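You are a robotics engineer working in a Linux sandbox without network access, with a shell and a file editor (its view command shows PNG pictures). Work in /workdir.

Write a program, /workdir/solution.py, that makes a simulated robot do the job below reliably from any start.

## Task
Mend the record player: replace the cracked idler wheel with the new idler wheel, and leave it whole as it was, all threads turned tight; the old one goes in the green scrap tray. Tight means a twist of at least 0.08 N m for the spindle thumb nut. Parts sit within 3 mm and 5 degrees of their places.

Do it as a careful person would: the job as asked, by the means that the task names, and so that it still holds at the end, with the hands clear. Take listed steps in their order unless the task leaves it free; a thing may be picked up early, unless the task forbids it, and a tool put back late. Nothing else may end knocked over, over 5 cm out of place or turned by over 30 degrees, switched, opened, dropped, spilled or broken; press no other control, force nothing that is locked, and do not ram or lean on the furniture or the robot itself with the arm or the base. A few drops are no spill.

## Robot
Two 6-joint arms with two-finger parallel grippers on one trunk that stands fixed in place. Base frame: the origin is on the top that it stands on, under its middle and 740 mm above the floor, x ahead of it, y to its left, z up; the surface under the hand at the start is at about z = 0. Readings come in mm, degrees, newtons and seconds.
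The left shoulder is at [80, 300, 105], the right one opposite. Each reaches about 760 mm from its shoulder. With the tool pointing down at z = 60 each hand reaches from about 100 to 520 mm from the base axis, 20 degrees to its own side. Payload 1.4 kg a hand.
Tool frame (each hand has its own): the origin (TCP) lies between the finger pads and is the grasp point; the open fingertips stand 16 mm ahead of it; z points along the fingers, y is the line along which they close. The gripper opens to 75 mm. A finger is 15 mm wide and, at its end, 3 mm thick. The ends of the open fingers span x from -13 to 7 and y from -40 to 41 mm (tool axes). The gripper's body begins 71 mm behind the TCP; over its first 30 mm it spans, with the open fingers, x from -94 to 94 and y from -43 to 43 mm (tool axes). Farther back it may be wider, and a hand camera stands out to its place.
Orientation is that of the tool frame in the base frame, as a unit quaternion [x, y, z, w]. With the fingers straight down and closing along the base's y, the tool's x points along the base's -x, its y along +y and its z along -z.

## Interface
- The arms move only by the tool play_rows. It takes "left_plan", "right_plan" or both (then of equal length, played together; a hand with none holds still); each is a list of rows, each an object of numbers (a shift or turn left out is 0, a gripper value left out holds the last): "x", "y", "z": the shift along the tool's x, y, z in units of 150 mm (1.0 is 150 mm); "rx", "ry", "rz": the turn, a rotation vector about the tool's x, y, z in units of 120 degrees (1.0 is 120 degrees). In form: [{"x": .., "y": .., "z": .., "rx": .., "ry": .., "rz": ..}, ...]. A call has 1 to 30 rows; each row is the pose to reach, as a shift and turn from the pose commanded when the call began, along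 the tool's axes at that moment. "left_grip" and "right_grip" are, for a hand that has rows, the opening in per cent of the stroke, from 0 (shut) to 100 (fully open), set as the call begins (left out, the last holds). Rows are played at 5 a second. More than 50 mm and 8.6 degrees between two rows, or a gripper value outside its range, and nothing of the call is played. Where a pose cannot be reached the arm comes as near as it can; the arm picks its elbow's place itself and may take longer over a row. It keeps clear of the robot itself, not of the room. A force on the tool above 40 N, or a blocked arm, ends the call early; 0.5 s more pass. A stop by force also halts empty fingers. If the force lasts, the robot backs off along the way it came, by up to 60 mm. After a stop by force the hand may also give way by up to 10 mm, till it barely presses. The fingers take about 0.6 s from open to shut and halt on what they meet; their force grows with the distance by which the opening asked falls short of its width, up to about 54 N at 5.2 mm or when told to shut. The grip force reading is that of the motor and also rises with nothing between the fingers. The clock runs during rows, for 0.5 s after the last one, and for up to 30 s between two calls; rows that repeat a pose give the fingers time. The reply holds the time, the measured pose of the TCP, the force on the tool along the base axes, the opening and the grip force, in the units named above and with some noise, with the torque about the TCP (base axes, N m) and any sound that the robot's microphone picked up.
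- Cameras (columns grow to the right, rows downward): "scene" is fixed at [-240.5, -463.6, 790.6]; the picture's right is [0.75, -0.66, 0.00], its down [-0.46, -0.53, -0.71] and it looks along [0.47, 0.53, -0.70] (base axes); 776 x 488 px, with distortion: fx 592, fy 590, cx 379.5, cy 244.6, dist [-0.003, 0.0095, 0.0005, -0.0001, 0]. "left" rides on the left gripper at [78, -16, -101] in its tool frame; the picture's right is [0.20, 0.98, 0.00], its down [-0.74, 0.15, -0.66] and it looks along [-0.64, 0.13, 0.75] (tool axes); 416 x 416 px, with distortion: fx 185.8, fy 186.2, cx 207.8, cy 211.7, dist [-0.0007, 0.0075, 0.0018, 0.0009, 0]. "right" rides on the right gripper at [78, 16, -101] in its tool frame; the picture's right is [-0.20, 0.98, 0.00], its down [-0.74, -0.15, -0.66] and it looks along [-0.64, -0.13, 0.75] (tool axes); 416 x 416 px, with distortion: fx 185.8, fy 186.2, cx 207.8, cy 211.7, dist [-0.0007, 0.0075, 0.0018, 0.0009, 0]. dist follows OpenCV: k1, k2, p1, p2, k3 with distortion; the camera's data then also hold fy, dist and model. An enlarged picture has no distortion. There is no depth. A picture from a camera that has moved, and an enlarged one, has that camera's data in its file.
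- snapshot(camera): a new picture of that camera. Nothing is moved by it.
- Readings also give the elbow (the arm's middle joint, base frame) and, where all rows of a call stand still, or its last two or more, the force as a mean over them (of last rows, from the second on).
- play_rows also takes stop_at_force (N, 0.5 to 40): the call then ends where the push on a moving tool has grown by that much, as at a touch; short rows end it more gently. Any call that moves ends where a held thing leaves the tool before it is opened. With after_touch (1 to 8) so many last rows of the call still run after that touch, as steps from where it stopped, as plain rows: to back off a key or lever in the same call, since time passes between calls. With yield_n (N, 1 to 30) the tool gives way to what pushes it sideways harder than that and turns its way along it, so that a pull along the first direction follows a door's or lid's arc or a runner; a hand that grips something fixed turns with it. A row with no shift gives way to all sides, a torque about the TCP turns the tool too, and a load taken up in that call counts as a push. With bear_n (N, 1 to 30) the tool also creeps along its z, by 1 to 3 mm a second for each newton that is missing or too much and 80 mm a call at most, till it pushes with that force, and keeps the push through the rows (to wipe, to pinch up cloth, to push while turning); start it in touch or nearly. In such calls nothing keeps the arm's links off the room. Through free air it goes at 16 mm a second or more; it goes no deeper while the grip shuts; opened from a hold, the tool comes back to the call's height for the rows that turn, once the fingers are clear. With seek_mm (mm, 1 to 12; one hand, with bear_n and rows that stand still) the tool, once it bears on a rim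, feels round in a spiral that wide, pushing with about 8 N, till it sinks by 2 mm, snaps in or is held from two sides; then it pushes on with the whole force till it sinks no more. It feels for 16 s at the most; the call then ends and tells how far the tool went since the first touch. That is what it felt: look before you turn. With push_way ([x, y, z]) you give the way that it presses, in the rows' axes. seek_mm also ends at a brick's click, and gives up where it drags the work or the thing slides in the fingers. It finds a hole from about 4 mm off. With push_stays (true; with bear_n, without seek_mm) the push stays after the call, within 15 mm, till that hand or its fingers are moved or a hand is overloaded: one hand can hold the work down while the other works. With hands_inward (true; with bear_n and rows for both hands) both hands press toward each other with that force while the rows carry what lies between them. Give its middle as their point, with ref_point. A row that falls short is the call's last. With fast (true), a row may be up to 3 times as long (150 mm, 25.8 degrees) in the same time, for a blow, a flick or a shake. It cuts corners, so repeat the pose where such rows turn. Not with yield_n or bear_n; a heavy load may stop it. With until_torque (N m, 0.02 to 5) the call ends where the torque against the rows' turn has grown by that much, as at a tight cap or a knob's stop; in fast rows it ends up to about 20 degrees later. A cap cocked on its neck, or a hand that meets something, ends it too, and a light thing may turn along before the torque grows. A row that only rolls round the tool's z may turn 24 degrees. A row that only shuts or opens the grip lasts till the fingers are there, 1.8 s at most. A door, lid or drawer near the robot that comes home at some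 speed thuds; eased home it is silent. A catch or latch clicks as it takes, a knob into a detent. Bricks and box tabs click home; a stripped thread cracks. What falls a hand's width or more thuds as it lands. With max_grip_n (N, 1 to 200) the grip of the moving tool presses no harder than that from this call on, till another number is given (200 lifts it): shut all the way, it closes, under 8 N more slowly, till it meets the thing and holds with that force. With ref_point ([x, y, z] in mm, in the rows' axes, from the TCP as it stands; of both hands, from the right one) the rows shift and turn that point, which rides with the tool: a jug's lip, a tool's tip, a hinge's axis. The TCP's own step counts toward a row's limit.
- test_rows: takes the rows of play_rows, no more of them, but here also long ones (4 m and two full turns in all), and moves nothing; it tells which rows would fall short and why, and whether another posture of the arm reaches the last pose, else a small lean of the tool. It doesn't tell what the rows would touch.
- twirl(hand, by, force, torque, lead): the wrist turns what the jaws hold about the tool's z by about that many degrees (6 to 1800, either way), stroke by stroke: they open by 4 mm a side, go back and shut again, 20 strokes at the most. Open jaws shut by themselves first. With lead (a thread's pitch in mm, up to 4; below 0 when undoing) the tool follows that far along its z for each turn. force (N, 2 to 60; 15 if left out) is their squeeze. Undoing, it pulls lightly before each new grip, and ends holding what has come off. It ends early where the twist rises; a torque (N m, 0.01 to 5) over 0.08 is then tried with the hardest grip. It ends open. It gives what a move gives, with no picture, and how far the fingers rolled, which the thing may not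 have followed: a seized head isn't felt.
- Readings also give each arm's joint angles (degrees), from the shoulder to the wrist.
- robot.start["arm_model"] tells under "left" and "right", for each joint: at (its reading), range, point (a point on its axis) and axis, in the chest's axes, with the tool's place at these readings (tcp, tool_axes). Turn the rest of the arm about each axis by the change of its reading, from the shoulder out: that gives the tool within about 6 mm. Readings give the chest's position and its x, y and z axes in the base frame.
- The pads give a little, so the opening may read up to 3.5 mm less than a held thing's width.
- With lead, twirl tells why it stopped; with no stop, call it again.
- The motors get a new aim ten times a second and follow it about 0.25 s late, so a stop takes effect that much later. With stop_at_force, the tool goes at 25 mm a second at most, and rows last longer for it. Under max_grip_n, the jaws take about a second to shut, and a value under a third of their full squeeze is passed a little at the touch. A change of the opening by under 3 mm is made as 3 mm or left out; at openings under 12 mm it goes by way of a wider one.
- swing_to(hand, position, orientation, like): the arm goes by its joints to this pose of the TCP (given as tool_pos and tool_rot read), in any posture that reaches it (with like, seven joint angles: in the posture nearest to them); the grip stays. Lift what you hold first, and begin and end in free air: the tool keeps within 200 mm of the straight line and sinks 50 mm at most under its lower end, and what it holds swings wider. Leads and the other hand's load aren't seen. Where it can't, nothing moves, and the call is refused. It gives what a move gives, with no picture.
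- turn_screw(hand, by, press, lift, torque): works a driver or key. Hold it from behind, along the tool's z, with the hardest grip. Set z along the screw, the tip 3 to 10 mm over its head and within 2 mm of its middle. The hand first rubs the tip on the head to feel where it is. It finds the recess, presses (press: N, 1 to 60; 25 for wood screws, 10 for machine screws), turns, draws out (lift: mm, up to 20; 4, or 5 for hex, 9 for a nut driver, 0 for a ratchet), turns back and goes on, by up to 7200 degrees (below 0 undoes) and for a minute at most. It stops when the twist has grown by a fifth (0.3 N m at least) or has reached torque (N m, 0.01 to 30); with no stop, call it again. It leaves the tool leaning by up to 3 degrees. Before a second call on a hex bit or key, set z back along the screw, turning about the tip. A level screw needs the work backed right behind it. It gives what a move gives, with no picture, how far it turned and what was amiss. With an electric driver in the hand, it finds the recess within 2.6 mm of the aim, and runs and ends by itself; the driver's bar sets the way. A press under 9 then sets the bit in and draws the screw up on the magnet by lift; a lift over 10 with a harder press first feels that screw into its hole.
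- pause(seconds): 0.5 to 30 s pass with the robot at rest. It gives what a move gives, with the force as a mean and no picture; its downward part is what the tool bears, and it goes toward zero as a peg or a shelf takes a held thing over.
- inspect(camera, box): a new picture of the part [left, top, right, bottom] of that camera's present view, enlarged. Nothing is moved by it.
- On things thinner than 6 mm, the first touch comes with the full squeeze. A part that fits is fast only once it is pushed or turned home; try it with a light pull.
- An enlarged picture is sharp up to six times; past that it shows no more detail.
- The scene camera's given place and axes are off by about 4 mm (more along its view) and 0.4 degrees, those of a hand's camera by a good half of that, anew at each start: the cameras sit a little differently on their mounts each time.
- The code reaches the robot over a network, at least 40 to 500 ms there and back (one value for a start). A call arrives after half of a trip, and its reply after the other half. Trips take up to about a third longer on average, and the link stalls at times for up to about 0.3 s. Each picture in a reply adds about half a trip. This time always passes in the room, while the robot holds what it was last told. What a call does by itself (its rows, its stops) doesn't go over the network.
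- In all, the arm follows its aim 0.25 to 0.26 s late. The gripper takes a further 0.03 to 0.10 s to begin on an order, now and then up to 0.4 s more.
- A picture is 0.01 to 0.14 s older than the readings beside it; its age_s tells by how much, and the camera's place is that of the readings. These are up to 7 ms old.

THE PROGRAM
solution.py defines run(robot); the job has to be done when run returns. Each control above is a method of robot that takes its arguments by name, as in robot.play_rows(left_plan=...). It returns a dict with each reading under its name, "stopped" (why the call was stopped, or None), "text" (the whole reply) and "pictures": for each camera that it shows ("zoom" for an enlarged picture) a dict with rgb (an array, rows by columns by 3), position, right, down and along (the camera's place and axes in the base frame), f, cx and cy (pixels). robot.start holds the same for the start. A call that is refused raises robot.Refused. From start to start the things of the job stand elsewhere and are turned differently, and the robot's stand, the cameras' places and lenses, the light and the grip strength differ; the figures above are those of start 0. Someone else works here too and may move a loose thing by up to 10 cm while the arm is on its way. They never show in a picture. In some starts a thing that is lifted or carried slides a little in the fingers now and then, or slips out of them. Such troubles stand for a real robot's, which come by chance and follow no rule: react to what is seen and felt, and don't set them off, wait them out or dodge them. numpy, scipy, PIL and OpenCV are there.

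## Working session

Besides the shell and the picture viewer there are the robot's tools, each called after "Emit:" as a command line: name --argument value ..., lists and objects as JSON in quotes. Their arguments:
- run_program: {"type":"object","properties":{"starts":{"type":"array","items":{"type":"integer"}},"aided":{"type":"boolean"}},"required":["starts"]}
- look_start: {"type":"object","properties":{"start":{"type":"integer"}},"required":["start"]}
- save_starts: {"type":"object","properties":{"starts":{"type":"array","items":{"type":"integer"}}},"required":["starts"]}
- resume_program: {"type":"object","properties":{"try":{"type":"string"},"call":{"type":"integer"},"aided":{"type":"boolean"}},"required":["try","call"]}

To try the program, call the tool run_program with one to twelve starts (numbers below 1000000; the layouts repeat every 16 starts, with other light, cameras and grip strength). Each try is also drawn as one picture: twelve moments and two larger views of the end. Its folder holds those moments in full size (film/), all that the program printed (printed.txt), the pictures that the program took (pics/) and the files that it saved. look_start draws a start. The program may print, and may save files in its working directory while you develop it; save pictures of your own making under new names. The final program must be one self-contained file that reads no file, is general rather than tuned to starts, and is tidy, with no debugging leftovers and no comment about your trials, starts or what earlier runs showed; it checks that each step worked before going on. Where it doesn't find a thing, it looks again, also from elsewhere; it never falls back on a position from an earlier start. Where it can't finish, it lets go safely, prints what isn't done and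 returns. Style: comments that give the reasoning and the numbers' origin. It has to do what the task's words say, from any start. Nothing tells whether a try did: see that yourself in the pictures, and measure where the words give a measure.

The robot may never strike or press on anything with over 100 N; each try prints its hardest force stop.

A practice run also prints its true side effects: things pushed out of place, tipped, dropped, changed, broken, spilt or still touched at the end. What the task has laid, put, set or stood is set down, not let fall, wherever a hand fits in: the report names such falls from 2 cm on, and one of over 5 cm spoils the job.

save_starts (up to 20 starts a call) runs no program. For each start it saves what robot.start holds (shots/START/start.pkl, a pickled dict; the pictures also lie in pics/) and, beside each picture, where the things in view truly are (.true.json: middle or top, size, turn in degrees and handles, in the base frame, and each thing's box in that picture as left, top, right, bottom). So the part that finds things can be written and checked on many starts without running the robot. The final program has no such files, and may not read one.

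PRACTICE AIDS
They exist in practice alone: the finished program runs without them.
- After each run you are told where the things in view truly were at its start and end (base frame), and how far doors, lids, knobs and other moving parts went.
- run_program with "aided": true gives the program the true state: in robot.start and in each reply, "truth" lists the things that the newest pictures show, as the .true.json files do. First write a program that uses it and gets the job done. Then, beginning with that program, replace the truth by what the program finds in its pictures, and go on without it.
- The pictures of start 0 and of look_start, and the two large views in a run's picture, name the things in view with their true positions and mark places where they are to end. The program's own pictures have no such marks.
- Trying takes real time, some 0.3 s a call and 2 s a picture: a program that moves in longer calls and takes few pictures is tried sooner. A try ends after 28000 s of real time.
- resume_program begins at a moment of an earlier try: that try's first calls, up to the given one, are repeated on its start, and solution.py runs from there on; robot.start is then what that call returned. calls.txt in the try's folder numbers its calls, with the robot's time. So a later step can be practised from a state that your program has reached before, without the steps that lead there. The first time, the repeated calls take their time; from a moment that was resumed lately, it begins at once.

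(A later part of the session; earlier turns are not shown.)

Emit:
run_program --starts '[24,17,31,28]' --aided true

```text
start 24: the program ran to its end; ended at 280 s after 232 calls; force stops 0; side effects: none; picture: runs/023_start24/film.png
truly, at the start (base frame, mm): portable record player middle [220.0, 53.0, 56.0], turned -82.0 degrees; new idler wheel middle [48.0, -115.0, 5.0], turned -99.0 degrees; turntable platter middle [220.0, 85.0, 82.0], turned -82.0 degrees; spindle thumb nut middle [220.0, 85.0, 108.0], turned -82.0 degrees; scrap top [263.0, -175.0, 4.0], turned -90.0 degrees; tent card middle [428.0, -400.0, 25.0], turned -90.0 degrees; green scrap tray middle [263.0, -175.0, 11.0], turned -90.0 degrees; finished oil lamp middle [448.0, -520.0, 111.0], turned -120.0 degrees; shade ring middle [208.0, -390.0, 5.0], turned -70.0 degrees; leaflet middle [461.0, 79.0, 133.0], turned -88.0 degrees; china lamp font middle [178.0, -580.0, 48.0], turned -90.0 degrees
truly, at the end (base frame, mm): portable record player middle [220.0, 53.0, 56.0], turned -82.0 degrees; new idler wheel middle [48.0, -115.0, 5.0], turned -99.0 degrees; turntable platter middle [220.0, 85.0, 82.0], turned -82.0 degrees; spindle thumb nut middle [220.0, 85.0, 108.0], turned -82.0 degrees; scrap top [263.0, -175.0, 4.0], turned -90.0 degrees; shade ring middle [208.0, -390.0, 5.0], turned -70.0 degrees; green scrap tray middle [263.0, -175.0, 11.0], turned -90.0 degrees; tent card middle [428.0, -400.0, 25.0], turned -90.0 degrees; finished oil lamp middle [448.0, -520.0, 111.0], turned -120.0 degrees; leaflet middle [461.0, 79.0, 133.0], turned -88.0 degrees; china lamp font middle [178.0, -580.0, 48.0], turned -90.0 degrees

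start 17: the program ran to its end; ended at 309 s after 226 calls; force stops 0; side effects: none; picture: runs/023_start17/film.png
truly, at the start (base frame, mm): portable record player middle [224.0, 50.0, 56.0], turned -60.0 degrees; new idler wheel middle [36.0, -159.0, 5.0], turned -87.0 degrees; turntable platter middle [211.0, 80.0, 82.0], turned -60.0 degrees; spindle thumb nut middle [211.0, 80.0, 108.0], turned -60.0 degrees; scrap top [263.0, -175.0, 4.0], turned -90.0 degrees; tent card middle [428.0, -400.0, 25.0], turned -90.0 degrees; green scrap tray middle [263.0, -175.0, 11.0], turned -90.0 degrees; finished oil lamp middle [448.0, -520.0, 111.0], turned -120.0 degrees; shade ring middle [208.0, -390.0, 5.0], turned -70.0 degrees; leaflet middle [514.0, -49.0, 133.0], turned -84.0 degrees; china lamp font middle [178.0, -580.0, 48.0], turned -90.0 degrees; lamp burner middle [81.0, -446.0, 20.0], turned 50.0 degrees
truly, at the end (base frame, mm): portable record player middle [224.0, 50.0, 56.0], turned -60.0 degrees; new idler wheel middle [36.0, -159.0, 5.0], turned -87.0 degrees; turntable platter middle [211.0, 80.0, 82.0], turned -60.0 degrees; spindle thumb nut middle [211.0, 80.0, 108.0], turned -60.0 degrees; scrap top [263.0, -175.0, 4.0], turned -90.0 degrees; shade ring middle [208.0, -390.0, 5.0], turned -70.0 degrees; green scrap tray middle [263.0, -175.0, 11.0], turned -90.0 degrees; tent card middle [428.0, -400.0, 25.0], turned -90.0 degrees; lamp burner middle [81.0, -446.0, 20.0], turned 50.0 degrees; finished oil lamp middle [448.0, -520.0, 111.0], turned -120.0 degrees; china lamp font middle [178.0, -580.0, 48.0], turned -90.0 degrees; leaflet middle [514.0, -49.0, 133.0], turned -84.0 degrees

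start 31: the program ran to its end; ended at 319 s after 228 calls; force stops 0; side effects: none; picture: runs/023_start31/film.png
truly, at the start (base frame, mm): portable record player middle [219.0, 57.0, 56.0], turned -112.0 degrees; new idler wheel middle [166.0, -204.0, 5.0], turned -120.0 degrees; turntable platter middle [235.0, 85.0, 82.0], turned -112.0 degrees; spindle thumb nut middle [235.0, 85.0, 108.0], turned -112.0 degrees; scrap top [263.0, -175.0, 4.0], turned -90.0 degrees; tent card middle [428.0, -400.0, 25.0], turned -90.0 degrees; green scrap tray middle [263.0, -175.0, 11.0], turned -90.0 degrees; finished oil lamp middle [448.0, -520.0, 111.0], turned -120.0 degrees; shade ring middle [208.0, -390.0, 5.0], turned -70.0 degrees; leaflet middle [512.0, 39.0, 133.0], turned -93.0 degrees; china lamp font middle [178.0, -580.0, 48.0], turned -90.0 degrees; lamp burner middle [81.0, -446.0, 20.0], turned 50.0 degrees
truly, at the end (base frame, mm): portable record player middle [219.0, 57.0, 56.0], turned -112.0 degrees; new idler wheel middle [166.0, -204.0, 5.0], turned -120.0 degrees; turntable platter middle [235.0, 85.0, 82.0], turned -112.0 degrees; spindle thumb nut middle [235.0, 85.0, 108.0], turned -112.0 degrees; scrap top [263.0, -175.0, 4.0], turned -90.0 degrees; shade ring middle [208.0, -390.0, 5.0], turned -70.0 degrees; green scrap tray middle [263.0, -175.0, 11.0], turned -90.0 degrees; tent card middle [428.0, -400.0, 25.0], turned -90.0 degrees; finished oil lamp middle [448.0, -520.0, 111.0], turned -120.0 degrees; china lamp font middle [178.0, -580.0, 48.0], turned -90.0 degrees; leaflet middle [512.0, 39.0, 133.0], turned -93.0 degrees

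start 28: the program ran to its end; ended at 302 s after 225 calls; force stops 0; side effects: none; picture: runs/023_start28/film.png
truly, at the start (base frame, mm): portable record player middle [293.0, 57.0, 56.0], turned -90.0 degrees; new idler wheel middle [129.0, -124.0, 5.0], turned -94.0 degrees; turntable platter middle [297.0, 89.0, 82.0], turned -90.0 degrees; spindle thumb nut middle [297.0, 89.0, 108.0], turned -90.0 degrees; scrap top [263.0, -175.0, 4.0], turned -90.0 degrees; tent card middle [428.0, -400.0, 25.0], turned -90.0 degrees; green scrap tray middle [263.0, -175.0, 11.0], turned -90.0 degrees; finished oil lamp middle [448.0, -520.0, 111.0], turned -120.0 degrees; shade ring middle [208.0, -390.0, 5.0], turned -70.0 degrees; leaflet middle [537.0, 85.0, 133.0], turned -91.0 degrees
truly, at the end (base frame, mm): portable record player middle [293.0, 57.0, 56.0], turned -90.0 degrees; new idler wheel middle [129.0, -124.0, 5.0], turned -94.0 degrees; turntable platter middle [297.0, 89.0, 82.0], turned -90.0 degrees; spindle thumb nut middle [297.0, 89.0, 108.0], turned -89.0 degrees; scrap top [263.0, -175.0, 4.0], turned -90.0 degrees; shade ring middle [208.0, -390.0, 5.0], turned -70.0 degrees; green scrap tray middle [263.0, -175.0, 11.0], turned -90.0 degrees; tent card middle [428.0, -400.0, 25.0], turned -90.0 degrees; finished oil lamp middle [448.0, -520.0, 111.0], turned -120.0 degrees; china lamp font middle [178.0, -580.0, 48.0], turned -90.0 degrees; leaflet middle [537.0, 85.0, 133.0], turned -91.0 degrees
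```

```bash
cd /workdir && grep TEST runs/023_start*/log.txt | cut -c1-520 | head -80
```

```text
runs/023_start17/log.txt:38 63s TEST tight 30 100 [[0.0, 0.01, 0.01, 0.44, 0.0, 23.5], [3.0, 0.31, 0.18, 2.56, 0.99, 23.5], [6.0, 0.29, 0.06, 2.33, 4.2, 23.8], [9.0, 0.29, 0.13, 2.66, 7.0, 24.0], [12.0, 0.23, 0.09, 2.4, 10.15, 24.0], [16.0, 0.18, -0.05, 1.82, 14.7, 24.0], [20.0, 0.11, -0.04, 1.43, 18.96, 23.8], [25.0, 0.04, -0.1, 1.3, 24.48, 23.2], [30.0, -0.03, -0.17, 0.37, 30.23, 22.4]]
runs/023_start17/log.txt:55 82s TEST tight 30 20 [[0.0, -0.01, 0.05, -0.46, 0.0, 22.4], [3.0, 0.3, 0.29, 2.24, 0.91, 22.4], [6.0, 0.48, 0.45, 3.22, 2.83, 22.7], [9.0, 0.42, 0.43, 3.31, 5.84, 23.0], [12.0, 0.43, 0.42, 3.15, 9.02, 23.2], [16.0, 0.32, 0.3, 2.25, 14.07, 23.8], [20.0, 0.28, 0.22, 2.61, 17.45, 24.0], [25.0, 0.17, 0.19, 2.12, 23.29, 24.0], [30.0, 0.12, 0.12, 1.64, 28.59, 23.8]]
runs/023_start17/log.txt:69 98s TEST tight 60 100 [[0.0, -0.03, -0.06, -0.43, 0.0, 23.2], [3.0, 0.59, 0.33, 3.3, 0.83, 23.2], [6.0, 0.65, 0.52, 4.24, 2.94, 23.5], [9.0, 0.56, 0.38, 3.86, 6.29, 23.5], [12.0, 0.44, 0.26, 3.49, 9.71, 23.8], [16.0, 0.34, 0.18, 2.97, 14.14, 23.8], [20.0, 0.2, 0.01, 2.14, 18.86, 23.5], [25.0, 0.06, -0.1, 1.29, 25.11, 23.2], [30.0, 0.0, -0.14, 0.68, 30.65, 22.4]]
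runs/023_start17/log.txt:86 116s TEST tight 60 20 [[0.0, -0.05, 0.01, -0.31, 0.0, 22.1], [3.0, 0.38, 0.39, 2.75, 0.77, 22.1], [6.0, 0.69, 0.66, 4.41, 1.7, 22.1], [9.0, 0.9, 0.82, 5.6, 3.29, 22.4], [12.0, 0.85, 0.78, 5.91, 5.87, 22.7], [16.0, 0.69, 0.67, 5.06, 10.97, 23.2], [20.0, 0.55, 0.53, 4.48, 15.65, 23.5], [25.0, 0.38, 0.33, 3.62, 21.73, 23.8], [30.0, 0.22, 0.14, 2.62, 27.71, 23.5]]
runs/023_start17/log.txt:101 141s TEST tight 30 100 [[0.0, 0.05, -0.01, 0.49, 0.0, 23.5], [10.0, 0.26, 0.07, 2.85, 7.56, 24.0], [40.0, 0.48, 0.33, 3.3, 37.24, 22.7], [70.0, 0.03, -0.08, 0.51, 69.79, 23.2], [100.0, 0.29, 0.26, 2.2, 98.19, 24.0], [130.0, 0.4, 0.33, 2.95, 126.96, 22.4], [160.0, 0.0, -0.01, 0.0, 158.03, 0.0]]
runs/023_start17/log.txt:139 190s TEST free 30 100 [[0.0, -0.03, 0.02, -0.41, 0.0, 24.0], [3.0, 0.03, -0.16, 1.08, 2.44, 24.0], [6.0, 0.06, -0.08, 1.03, 5.49, 24.0], [9.0, 0.05, -0.16, 0.96, 8.54, 24.0], [12.0, 0.05, -0.15, 1.01, 11.5, 24.0], [16.0, 0.05, -0.06, 1.15, 15.25, 24.0], [20.0, 0.05, -0.11, 1.05, 19.27, 24.0], [25.0, 0.06, -0.11, 1.21, 24.18, 24.0], [30.0, 0.09, -0.07, 0.86, 29.41, 24.0]]
runs/023_start17/log.txt:156 208s TEST free 30 20 [[0.0, -0.09, -0.05, -0.5, 0.0, 24.0], [3.0, 0.04, -0.09, 0.77, 2.94, 24.0], [6.0, 0.04, -0.01, 1.06, 5.66, 24.0], [9.0, 0.07, 0.0, 0.74, 9.05, 24.0], [12.0, 0.03, -0.04, 0.88, 11.87, 24.0], [16.0, 0.06, 0.03, 0.89, 15.8, 24.0], [20.0, 0.04, -0.04, 1.01, 19.66, 24.0], [25.0, 0.04, 0.03, 1.17, 24.47, 24.0], [30.0, 0.03, -0.02, 1.05, 29.73, 24.0]]
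runs/023_start17/log.txt:170 223s TEST free 60 100 [[0.0, 0.02, 0.01, -0.49, 0.0, 22.1], [3.0, -0.02, -0.2, 1.12, 3.15, 22.1], [6.0, 0.06, -0.12, 1.1, 6.11, 22.1], [9.0, 0.05, -0.13, 1.24, 8.95, 22.1], [12.0, 0.09, -0.1, 0.86, 12.26, 22.1], [16.0, 0.03, -0.11, 1.32, 15.85, 22.1], [20.0, 0.05, -0.1, 1.31, 19.87, 22.1], [25.0, 0.04, -0.15, 1.06, 25.11, 22.1], [30.0, 0.05, -0.16, 1.31, 29.84, 22.1]]
runs/023_start17/log.txt:184 237s TEST free 60 20 [[0.0, 0.02, 0.06, -0.14, 0.0, 22.1], [3.0, 0.05, 0.08, 0.7, 1.56, 22.1], [6.0, 0.02, -0.0, 0.96, 4.32, 22.1], [9.0, 0.04, 0.01, 0.94, 7.2, 22.1], [12.0, 0.06, -0.03, 0.96, 10.3, 22.1], [16.0, 0.03, -0.05, 0.81, 14.27, 22.1], [20.0, 0.06, 0.02, 0.93, 18.24, 22.1], [25.0, 0.07, 0.02, 1.11, 23.06, 22.1], [30.0, 0.02, -0.02, 0.97, 28.21, 22.1]]
runs/023_start17/log.txt:197 258s TEST mixed 30 100 [[0.0, 0.0, 0.02, -0.48, 0.0, 24.0], [10.0, 0.04, -0.1, 1.33, 9.7, 24.0], [40.0, 0.07, -0.06, 1.53, 39.61, 24.0], [70.0, 0.06, -0.0, 1.48, 69.53, 24.0], [100.0, 0.1, 0.08, 1.33, 99.68, 24.0], [130.0, 0.07, 0.03, 1.13, 130.26, 24.0], [160.0, 0.05, -0.02, 1.41, 159.78, 24.0], [190.0, 0.04, -0.08, 1.75, 189.6, 24.0]]
runs/023_start17/log.txt:210 279s TEST mixed 30 100 [[0.0, 0.01, -0.05, -0.49, 0.0, 23.8], [10.0, 0.03, -0.11, 1.44, 9.04, 24.0], [40.0, 0.05, -0.06, 1.36, 39.27, 24.0], [70.0, 0.05, -0.01, 1.46, 68.86, 24.0], [100.0, 0.05, 0.05, 1.51, 99.06, 24.0], [130.0, 0.07, 0.01, 1.51, 128.87, 23.8], [160.0, 0.07, -0.04, 1.53, 159.19, 23.8], [190.0, 0.09, -0.05, 1.55, 188.95, 23.8]]
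runs/023_start17/log.txt:222 300s TEST mixed 30 100 [[0.0, -0.02, -0.06, -0.63, 0.0, 22.4], [10.0, 0.04, -0.12, 1.59, 8.85, 22.4], [40.0, 0.04, -0.12, 1.06, 39.14, 22.4], [70.0, 0.17, 0.03, 1.91, 68.48, 22.4], [100.0, 0.31, 0.31, 1.53, 98.51, 24.0], [130.0, 0.44, 0.44, 2.97, 127.07, 22.4], [160.0, 0.02, 0.03, 0.0, 157.88, 0.0]]
runs/023_start24/log.txt:38 57s TEST tight 30 100 [[0.0, -0.01, 0.1, -0.59, 0.0, 23.8], [3.0, 0.11, -0.04, 1.18, 2.12, 23.5], [6.0, 0.06, -0.12, 1.04, 5.2, 23.3], [9.0, -0.02, -0.15, 0.38, 9.04, 22.9], [12.0, 0.08, -0.11, 1.08, 11.21, 22.4], [16.0, 0.25, 0.06, 2.18, 14.04, 22.4], [20.0, 0.46, 0.27, 3.14, 17.16, 22.7], [25.0, 0.49, 0.33, 3.68, 21.43, 23.1], [30.0, 0.43, 0.23, 3.3, 26.8, 23.5]]
runs/023_start24/log.txt:55 74s TEST tight 30 20 [[0.0, 0.0, 0.04, -0.53, 0.0, 24.0], [3.0, 0.28, 0.27, 2.0, 1.21, 24.0], [6.0, 0.2, 0.19, 2.07, 4.19, 24.0], [9.0, 0.19, 0.13, 1.95, 7.46, 24.0], [12.0, 0.13, 0.13, 1.12, 11.18, 23.5], [16.0, 0.07, 0.04, 1.47, 14.9, 23.3], [20.0, 0.0, -0.0, 0.78, 19.82, 22.9], [25.0, 0.21, 0.15, 1.97, 23.22, 22.4], [30.0, 0.44, 0.38, 3.27, 26.84, 22.4]]
runs/023_start24/log.txt:69 87s TEST tight 60 100 [[0.0, 0.0, 0.1, -0.4, 0.0, 23.5], [3.0, 0.18, 0.02, 1.79, 2.28, 23.3], [6.0, 0.15, 0.02, 1.85, 5.33, 23.1], [9.0, 0.05, -0.14, 1.0, 9.02, 22.7], [12.0, 0.04, -0.17, 1.21, 12.06, 22.2], [16.0, 0.35, 0.1, 2.44, 14.65, 22.0], [20.0, 0.75, 0.54, 4.56, 16.39, 22.0], [25.0, 0.96, 0.7, 6.3, 19.45, 22.4], [30.0, 0.79, 0.58, 6.01, 24.87, 23.1]]
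runs/023_start24/log.txt:86 102s TEST tight 60 20 [[0.0, -0.02, -0.08, -0.4, 0.0, 23.8], [3.0, 0.41, 0.34, 2.99, 0.33, 23.8], [6.0, 0.47, 0.4, 3.59, 2.62, 23.8], [9.0, 0.38, 0.33, 2.84, 6.38, 23.8], [12.0, 0.28, 0.23, 2.33, 9.83, 23.5], [16.0, 0.14, 0.07, 1.68, 14.78, 23.1], [20.0, -0.07, -0.05, 1.02, 19.55, 22.7], [25.0, 0.17, 0.12, 1.97, 23.39, 22.2], [30.0, 0.73, 0.67, 4.36, 25.71, 22.0]]
runs/023_start24/log.txt:97 119s TEST tight 30 100 [[0.0, -0.02, 0.12, -0.25, 0.0, 23.8], [10.0, -0.03, -0.16, 0.55, 10.55, 22.7], [40.0, 0.27, 0.11, 1.86, 39.24, 24.0], [70.0, 0.45, 0.36, 3.93, 66.89, 22.9], [100.0, 0.22, 0.25, 1.64, 99.17, 22.0], [130.0, -0.04, -0.04, 0.0, 117.97, 0.0]]
runs/023_start24/log.txt:138 165s TEST free 30 100 [[0.0, -0.05, -0.01, 0.33, 0.0, 22.4], [3.0, 0.02, -0.16, 1.97, 2.39, 22.4], [6.0, 0.09, -0.04, 1.97, 5.29, 22.4], [9.0, 0.07, -0.08, 1.7, 8.5, 22.4], [12.0, 0.06, -0.13, 1.63, 11.58, 22.4], [16.0, 0.07, -0.12, 1.98, 15.26, 22.4], [20.0, 0.08, -0.15, 1.66, 19.53, 22.4], [25.0, 0.06, -0.04, 1.89, 24.3, 22.4], [30.0, 0.05, -0.14, 1.94, 29.25, 22.4]]
runs/023_start24/log.txt:152 178s TEST free 30 20 [[0.0, 0.02, 0.08, 1.03, 0.0, 22.4], [3.0, 0.09, 0.16, 1.85, 1.42, 22.2], [6.0, 0.08, 0.1, 1.82, 4.4, 22.2], [9.0, 0.05, 0.05, 2.01, 7.16, 22.2], [12.0, 0.04, 0.06, 1.79, 10.36, 22.2], [16.0, 0.04, 0.03, 1.92, 14.32, 22.2], [20.0, 0.08, 0.06, 1.86, 18.39, 22.2], [25.0, 0.03, 0.05, 2.07, 23.13, 22.2], [30.0, 0.06, 0.03, 2.03, 28.17, 22.2]]
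runs/023_start24/log.txt:169 193s TEST free 60 100 [[0.0, -0.03, -0.07, 0.4, 0.0, 23.8], [3.0, 0.04, -0.17, 1.85, 2.53, 23.8], [6.0, 0.09, -0.12, 1.6, 5.93, 23.8], [9.0, 0.07, -0.14, 1.93, 8.46, 23.8], [12.0, 0.05, -0.2, 1.45, 11.98, 23.8], [16.0, 0.08, -0.11, 1.69, 15.7, 23.8], [20.0, 0.08, -0.1, 1.91, 19.43, 23.8], [25.0, 0.03, -0.18, 1.83, 24.59, 23.8], [30.0, 0.1, -0.07, 1.9, 29.54, 23.8]]
runs/023_start24/log.txt:186 208s TEST free 60 20 [[0.0, 0.02, 0.12, 1.06, 0.0, 23.5], [3.0, 0.06, 0.16, 2.02, 1.74, 23.5], [6.0, 0.05, 0.09, 2.13, 4.55, 23.5], [9.0, 0.1, 0.13, 1.86, 7.86, 23.5], [12.0, 0.07, 0.12, 1.77, 10.88, 23.5], [16.0, 0.03, 0.01, 2.0, 14.73, 23.5], [20.0, 0.07, 0.0, 2.09, 18.65, 23.5], [25.0, 0.08, 0.06, 2.1, 23.63, 23.3], [30.0, 0.03, -0.04, 2.1, 28.59, 23.3]]
runs/023_start24/log.txt:202 230s TEST mixed 30 100 [[0.0, 0.02, 0.0, 1.03, 0.0, 23.5], [10.0, 0.07, -0.09, 2.53, 8.62, 23.5], [40.0, 0.06, -0.08, 1.85, 39.17, 23.5], [70.0, 0.05, -0.01, 2.33, 68.65, 23.5], [100.0, 0.05, 0.06, 2.55, 98.52, 23.5], [130.0, 0.09, 0.03, 2.55, 128.5, 23.3], [160.0, 0.08, -0.01, 2.32, 158.73, 23.3], [190.0, 0.06, -0.03, 2.97, 188.38, 23.1]]
runs/023_start24/log.txt:215 250s TEST mixed 30 100 [[0.0, -0.01, -0.01, 0.67, 0.0, 22.7], [10.0, 0.06, -0.08, 1.82, 9.6, 22.4], [40.0, 0.06, -0.08, 2.06, 39.04, 22.4], [70.0, 0.03, -0.03, 2.3, 68.92, 22.4], [100.0, 0.05, 0.05, 2.24, 99.17, 22.4], [130.0, 0.06, 0.01, 2.48, 128.76, 22.4], [160.0, 0.09, 0.02, 2.63, 159.03, 22.4], [190.0, 0.1, 0.01, 2.84, 188.75, 22.4]]
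runs/023_start24/log.txt:228 271s TEST mixed 30 100 [[0.0, -0.01, -0.06, 0.28, 0.0, 23.1], [10.0, 0.04, -0.1, 2.16, 9.07, 22.9], [40.0, 0.06, -0.1, 2.09, 38.88, 22.4], [70.0, 0.07, -0.03, 2.27, 68.78, 22.4], [100.0, 0.2, 0.15, 3.02, 97.97, 22.2], [130.0, 0.25, 0.23, 2.74, 128.28, 24.0], [160.0, 0.49, 0.42, 3.97, 156.52, 22.9], [190.0, 0.02, 0.06, 0.0, 187.49, 0.0]]
runs/023_start28/log.txt:38 60s TEST tight 30 100 [[0.0, 0.0, -0.04, -0.42, 0.0, 23.8], [3.0, 0.33, 0.2, 2.52, 0.85, 23.8], [6.0, 0.37, 0.21, 2.51, 3.95, 23.8], [9.0, 0.25, 0.04, 2.13, 7.31, 23.8], [12.0, 0.21, -0.0, 1.96, 10.52, 23.8], [16.0, 0.17, -0.09, 1.94, 14.46, 23.8], [20.0, 0.08, -0.14, 1.41, 18.96, 23.5], [25.0, 0.06, -0.18, 1.26, 24.15, 23.1], [30.0, 0.16, -0.09, 1.38, 29.02, 22.4]]
runs/023_start28/log.txt:55 79s TEST tight 30 20 [[0.0, 0.06, 0.07, -0.34, 0.0, 22.4], [3.0, 0.45, 0.41, 3.01, 0.26, 22.4], [6.0, 0.54, 0.56, 3.93, 2.2, 22.8], [9.0, 0.44, 0.42, 3.46, 5.55, 23.1], [12.0, 0.45, 0.4, 3.48, 8.61, 23.5], [16.0, 0.36, 0.31, 2.6, 13.63, 23.8], [20.0, 0.27, 0.27, 2.88, 17.37, 23.8], [25.0, 0.24, 0.21, 2.29, 22.84, 23.8], [30.0, 0.12, 0.1, 1.56, 28.73, 23.5]]
runs/023_start28/log.txt:69 94s TEST tight 60 100 [[0.0, -0.05, 0.1, -0.43, 0.0, 23.5], [3.0, 0.51, 0.27, 2.89, 0.98, 23.5], [6.0, 0.57, 0.37, 3.74, 3.16, 23.5], [9.0, 0.48, 0.27, 3.64, 6.3, 23.8], [12.0, 0.44, 0.27, 3.16, 9.77, 23.8], [16.0, 0.32, 0.15, 2.27, 14.78, 23.8], [20.0, 0.17, -0.05, 2.1, 19.04, 23.5], [25.0, 0.05, -0.18, 1.01, 25.09, 22.8], [30.0, 0.05, -0.13, 1.33, 29.64, 22.4]]
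runs/023_start28/log.txt:83 110s TEST tight 60 20 [[0.0, 0.2, 0.18, 0.5, 0.0, 22.4], [3.0, 0.51, 0.6, 3.1, 0.0, 22.4], [6.0, 0.85, 0.92, 5.32, 0.4, 22.4], [9.0, 0.75, 0.83, 5.65, 2.8, 22.8], [12.0, 0.7, 0.71, 4.86, 6.57, 23.1], [16.0, 0.61, 0.55, 4.59, 10.98, 23.5], [20.0, 0.51, 0.4, 4.03, 15.78, 23.8], [25.0, 0.34, 0.28, 2.7, 22.0, 23.8], [30.0, 0.18, 0.17, 2.0, 27.99, 23.5]]
runs/023_start28/log.txt:96 133s TEST tight 30 100 [[0.0, -0.02, 0.02, -0.25, 0.0, 23.8], [10.0, 0.25, 0.11, 2.97, 8.15, 24.1], [40.0, 0.46, 0.3, 3.08, 37.91, 22.8], [70.0, 0.03, -0.09, 1.96, 69.04, 23.1], [100.0, 0.27, 0.22, 1.75, 99.2, 24.1], [130.0, 0.55, 0.44, 3.61, 127.45, 22.8], [160.0, 0.02, -0.16, 1.96, 159.15, 23.1], [190.0, 0.18, 0.11, 1.91, 188.42, 23.8]]
runs/023_start28/log.txt:137 183s TEST free 30 100 [[0.0, 0.0, -0.09, -0.34, 0.0, 22.4], [3.0, 0.07, -0.11, 1.07, 2.72, 22.4], [6.0, 0.07, -0.14, 0.96, 5.77, 22.4], [9.0, 0.08, -0.11, 0.98, 8.82, 22.4], [12.0, 0.04, -0.2, 0.85, 11.97, 22.4], [16.0, 0.09, -0.1, 1.02, 15.63, 22.4], [20.0, 0.02, -0.2, 1.08, 19.63, 22.4], [25.0, 0.06, -0.04, 1.43, 24.3, 22.4], [30.0, 0.07, -0.13, 1.33, 29.4, 22.4]]
runs/023_start28/log.txt:151 198s TEST free 30 20 [[0.0, 0.01, -0.03, 0.19, 0.0, 22.4], [3.0, 0.08, 0.19, 0.79, 1.84, 22.4], [6.0, 0.05, -0.03, 1.0, 4.48, 22.4], [9.0, 0.07, 0.04, 0.94, 7.49, 22.4], [12.0, 0.03, 0.03, 1.03, 10.46, 22.4], [16.0, 0.03, -0.03, 1.32, 14.11, 22.4], [20.0, 0.05, 0.02, 1.22, 18.21, 22.4], [25.0, 0.08, 0.07, 1.3, 23.02, 22.4], [30.0, 0.09, 0.09, 1.15, 28.11, 22.4]]
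runs/023_start28/log.txt:168 215s TEST free 60 100 [[0.0, 0.05, 0.07, 0.29, 0.0, 23.8], [3.0, 0.06, -0.01, 1.48, 1.9, 23.8], [6.0, 0.04, -0.15, 0.74, 5.61, 23.8], [9.0, 0.07, -0.11, 1.11, 8.25, 23.8], [12.0, 0.05, -0.19, 0.75, 11.55, 23.5], [16.0, 0.03, -0.13, 1.32, 14.96, 23.5], [20.0, 0.04, -0.17, 1.52, 18.75, 23.5], [25.0, 0.05, -0.15, 1.33, 23.97, 23.5], [30.0, 0.02, -0.21, 1.37, 28.99, 23.5]]
runs/023_start28/log.txt:182 230s TEST free 60 20 [[0.0, 0.0, 0.05, 0.47, 0.0, 23.5], [3.0, 0.06, 0.09, 1.19, 1.65, 23.1], [6.0, 0.08, 0.12, 1.0, 4.85, 23.1], [9.0, 0.05, 0.12, 1.13, 7.63, 23.1], [12.0, 0.04, -0.03, 1.07, 10.78, 23.1], [16.0, 0.09, 0.07, 1.25, 14.57, 23.1], [20.0, 0.05, 0.03, 1.14, 18.65, 23.1], [25.0, 0.07, 0.03, 1.3, 23.4, 23.1], [30.0, 0.03, -0.02, 0.94, 28.75, 23.1]]
runs/023_start28/log.txt:195 250s TEST mixed 30 100 [[0.0, -0.02, 0.16, -0.24, 0.0, 23.8], [10.0, -0.01, -0.16, 1.54, 9.55, 23.8], [40.0, 0.07, -0.1, 1.71, 39.29, 23.8], [70.0, 0.04, -0.08, 1.81, 69.31, 23.8], [100.0, 0.03, -0.0, 1.57, 99.65, 23.8], [130.0, 0.08, 0.02, 1.74, 129.47, 23.8], [160.0, 0.06, -0.05, 1.64, 159.6, 23.8], [190.0, 0.07, -0.09, 1.72, 189.6, 23.8]]
runs/023_start28/log.txt:208 271s TEST mixed 30 100 [[0.0, 0.0, 0.12, -0.33, 0.0, 22.4], [10.0, 0.04, -0.16, 1.82, 8.99, 22.4], [40.0, 0.05, -0.1, 1.63, 39.13, 22.4], [70.0, 0.07, -0.01, 1.76, 68.97, 22.4], [100.0, 0.05, 0.07, 1.19, 99.67, 22.4], [130.0, 0.04, -0.02, 1.95, 128.76, 22.4], [160.0, 0.06, -0.04, 1.73, 159.0, 22.4], [190.0, 0.02, -0.15, 1.75, 188.97, 22.4]]
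runs/023_start28/log.txt:221 293s TEST mixed 30 100 [[0.0, -0.02, 0.08, -0.5, 0.0, 23.1], [10.0, 0.06, -0.1, 1.53, 8.58, 22.4], [40.0, 0.04, -0.09, 1.72, 38.52, 22.4], [70.0, 0.01, -0.12, 1.66, 68.53, 22.4], [100.0, 0.13, 0.07, 1.56, 98.71, 22.4], [130.0, 0.47, 0.37, 3.76, 126.16, 22.8], [160.0, 0.0, -0.2, 1.1, 159.12, 23.1], [190.0, 0.07, -0.05, 1.33, 187.76, 19.4]]
runs/023_start31/log.txt:38 64s TEST tight 30 100 [[0.0, -0.05, 0.06, -0.35, 0.0, 22.4], [3.0, 0.31, 0.11, 2.2, 1.17, 22.4], [6.0, 0.36, 0.16, 2.79, 3.45, 22.4], [9.0, 0.45, 0.25, 3.28, 5.87, 22.8], [12.0, 0.46, 0.34, 3.62, 8.62, 23.1], [16.0, 0.41, 0.25, 3.62, 12.62, 23.5], [20.0, 0.37, 0.21, 3.08, 17.0, 23.8], [25.0, 0.27, 0.08, 1.81, 23.54, 24.1], [30.0, 0.21, 0.07, 2.17, 28.02, 23.8]]
runs/023_start31/log.txt:55 85s TEST tight 30 20 [[0.0, 0.01, 0.07, -0.31, 0.0, 23.5], [3.0, 0.08, -0.03, 1.54, 2.17, 23.5], [6.0, 0.05, 0.02, 0.78, 5.9, 23.1], [9.0, -0.01, -0.08, 0.6, 9.31, 22.4], [12.0, 0.21, 0.21, 1.68, 11.02, 22.4], [16.0, 0.34, 0.36, 3.03, 13.49, 22.4], [20.0, 0.47, 0.43, 3.56, 16.76, 22.8], [25.0, 0.46, 0.45, 3.63, 21.73, 23.5], [30.0, 0.38, 0.36, 3.23, 27.29, 23.8]]
runs/023_start31/log.txt:69 102s TEST tight 60 100 [[0.0, -0.09, -0.03, -0.33, 0.0, 22.4], [3.0, 0.3, 0.14, 1.92, 1.95, 22.4], [6.0, 0.58, 0.33, 3.6, 3.31, 22.1], [9.0, 0.78, 0.59, 4.97, 4.88, 22.4], [12.0, 0.88, 0.7, 5.76, 7.06, 22.4], [16.0, 0.79, 0.57, 5.48, 11.3, 23.1], [20.0, 0.69, 0.52, 5.13, 15.6, 23.5], [25.0, 0.51, 0.36, 3.84, 21.97, 23.8], [30.0, 0.37, 0.18, 3.51, 27.21, 23.8]]
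runs/023_start31/log.txt:86 121s TEST tight 60 20 [[0.0, -0.04, 0.0, -0.43, 0.0, 23.5], [3.0, 0.09, 0.17, 1.81, 1.6, 23.1], [6.0, 0.02, 0.04, 1.2, 5.2, 22.8], [9.0, -0.01, -0.04, 0.87, 8.58, 22.4], [12.0, 0.2, 0.19, 1.89, 10.48, 22.4], [16.0, 0.45, 0.41, 3.47, 12.72, 22.1], [20.0, 0.8, 0.76, 5.26, 14.51, 22.1], [25.0, 0.82, 0.85, 6.25, 18.46, 22.8], [30.0, 0.68, 0.63, 5.11, 24.84, 23.5]]
runs/023_start31/log.txt:99 139s TEST tight 30 100 [[0.0, -0.09, -0.13, -0.46, 0.0, 22.4], [10.0, 0.5, 0.3, 3.84, 6.59, 23.1], [40.0, 0.05, -0.11, 2.01, 38.89, 23.5], [70.0, 0.31, 0.15, 3.12, 67.61, 23.8], [100.0, -0.03, -0.07, 0.0, 92.68, 0.0]]
runs/023_start31/log.txt:143 196s TEST free 30 100 [[0.0, 0.02, -0.06, 0.6, 0.0, 23.8], [3.0, 0.04, -0.08, 2.14, 2.5, 23.8], [6.0, 0.07, -0.08, 1.98, 5.66, 23.8], [9.0, 0.04, -0.06, 2.16, 8.46, 23.8], [12.0, 0.07, -0.1, 2.15, 11.53, 23.8], [16.0, 0.04, -0.14, 2.4, 15.16, 23.8], [20.0, 0.05, -0.17, 2.32, 19.21, 23.8], [25.0, 0.07, -0.12, 2.42, 24.11, 23.8], [30.0, 0.03, -0.14, 2.52, 28.98, 23.8]]
runs/023_start31/log.txt:157 212s TEST free 30 20 [[0.0, 0.03, 0.04, 1.17, 0.0, 24.1], [3.0, 0.05, 0.11, 2.09, 1.5, 24.1], [6.0, 0.07, -0.02, 2.11, 4.41, 24.1], [9.0, 0.07, 0.02, 2.06, 7.48, 24.1], [12.0, 0.11, 0.13, 1.96, 10.52, 24.1], [16.0, 0.07, 0.07, 1.99, 14.44, 24.1], [20.0, 0.05, 0.04, 1.94, 18.61, 24.1], [25.0, 0.07, 0.0, 2.14, 23.34, 24.1], [30.0, 0.05, -0.04, 2.23, 28.21, 24.1]]
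runs/023_start31/log.txt:171 228s TEST free 60 100 [[0.0, -0.06, -0.1, 0.5, 0.0, 22.1], [3.0, 0.05, -0.16, 1.92, 2.7, 22.1], [6.0, 0.1, -0.1, 1.78, 5.88, 22.1], [9.0, 0.06, -0.09, 1.7, 8.92, 22.1], [12.0, 0.07, -0.04, 2.21, 11.39, 22.1], [16.0, 0.07, -0.06, 2.35, 15.19, 22.1], [20.0, 0.04, -0.13, 2.19, 19.34, 22.1], [25.0, 0.09, -0.04, 2.57, 23.92, 22.1], [30.0, 0.05, -0.13, 1.86, 29.66, 22.1]]
runs/023_start31/log.txt:185 243s TEST free 60 20 [[0.0, 0.03, 0.04, 1.33, 0.0, 22.4], [3.0, 0.05, 0.07, 2.17, 1.87, 22.4], [6.0, 0.05, 0.05, 2.17, 4.8, 22.4], [9.0, 0.04, 0.03, 2.04, 8.07, 22.4], [12.0, 0.06, 0.1, 2.04, 10.96, 22.4], [16.0, 0.06, -0.01, 1.95, 15.07, 22.4], [20.0, 0.03, -0.02, 1.98, 19.03, 22.4], [25.0, 0.07, -0.02, 2.28, 23.77, 22.1], [30.0, 0.0, -0.06, 1.97, 29.07, 22.1]]
runs/023_start31/log.txt:198 264s TEST mixed 30 100 [[0.0, -0.01, -0.0, 0.56, 0.0, 24.1], [10.0, 0.05, -0.07, 2.66, 8.84, 23.8], [40.0, 0.02, -0.08, 2.63, 38.89, 23.8], [70.0, 0.04, -0.07, 2.56, 68.94, 23.8], [100.0, 0.05, 0.03, 2.33, 99.18, 23.8], [130.0, -0.01, -0.17, 2.48, 129.24, 23.8], [160.0, 0.07, -0.02, 2.7, 158.85, 23.8], [190.0, 0.06, -0.08, 2.07, 189.59, 23.8]]
runs/023_start31/log.txt:211 287s TEST mixed 30 100 [[0.0, 0.01, -0.05, 0.57, 0.0, 23.8], [10.0, 0.05, -0.07, 2.57, 9.02, 23.8], [40.0, 0.07, -0.06, 2.52, 39.09, 24.1], [70.0, 0.05, -0.09, 2.07, 69.44, 24.1], [100.0, 0.05, -0.02, 2.43, 99.16, 24.1], [130.0, 0.01, -0.11, 2.69, 128.95, 24.1], [160.0, 0.07, -0.08, 2.33, 159.33, 24.1], [190.0, 0.11, -0.04, 3.09, 188.61, 24.1]]
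runs/023_start31/log.txt:224 310s TEST mixed 30 100 [[0.0, 0.01, -0.03, 0.61, 0.0, 23.5], [10.0, 0.06, -0.07, 2.65, 8.99, 23.5], [40.0, 0.02, -0.11, 2.61, 38.98, 23.5], [70.0, 0.07, -0.03, 2.7, 68.99, 23.5], [100.0, 0.18, 0.14, 3.2, 98.25, 23.5], [130.0, 0.05, -0.02, 2.88, 128.7, 23.5], [160.0, 0.32, 0.18, 2.64, 158.59, 24.1], [190.0, 0.5, 0.34, 4.29, 186.98, 22.8]]
```

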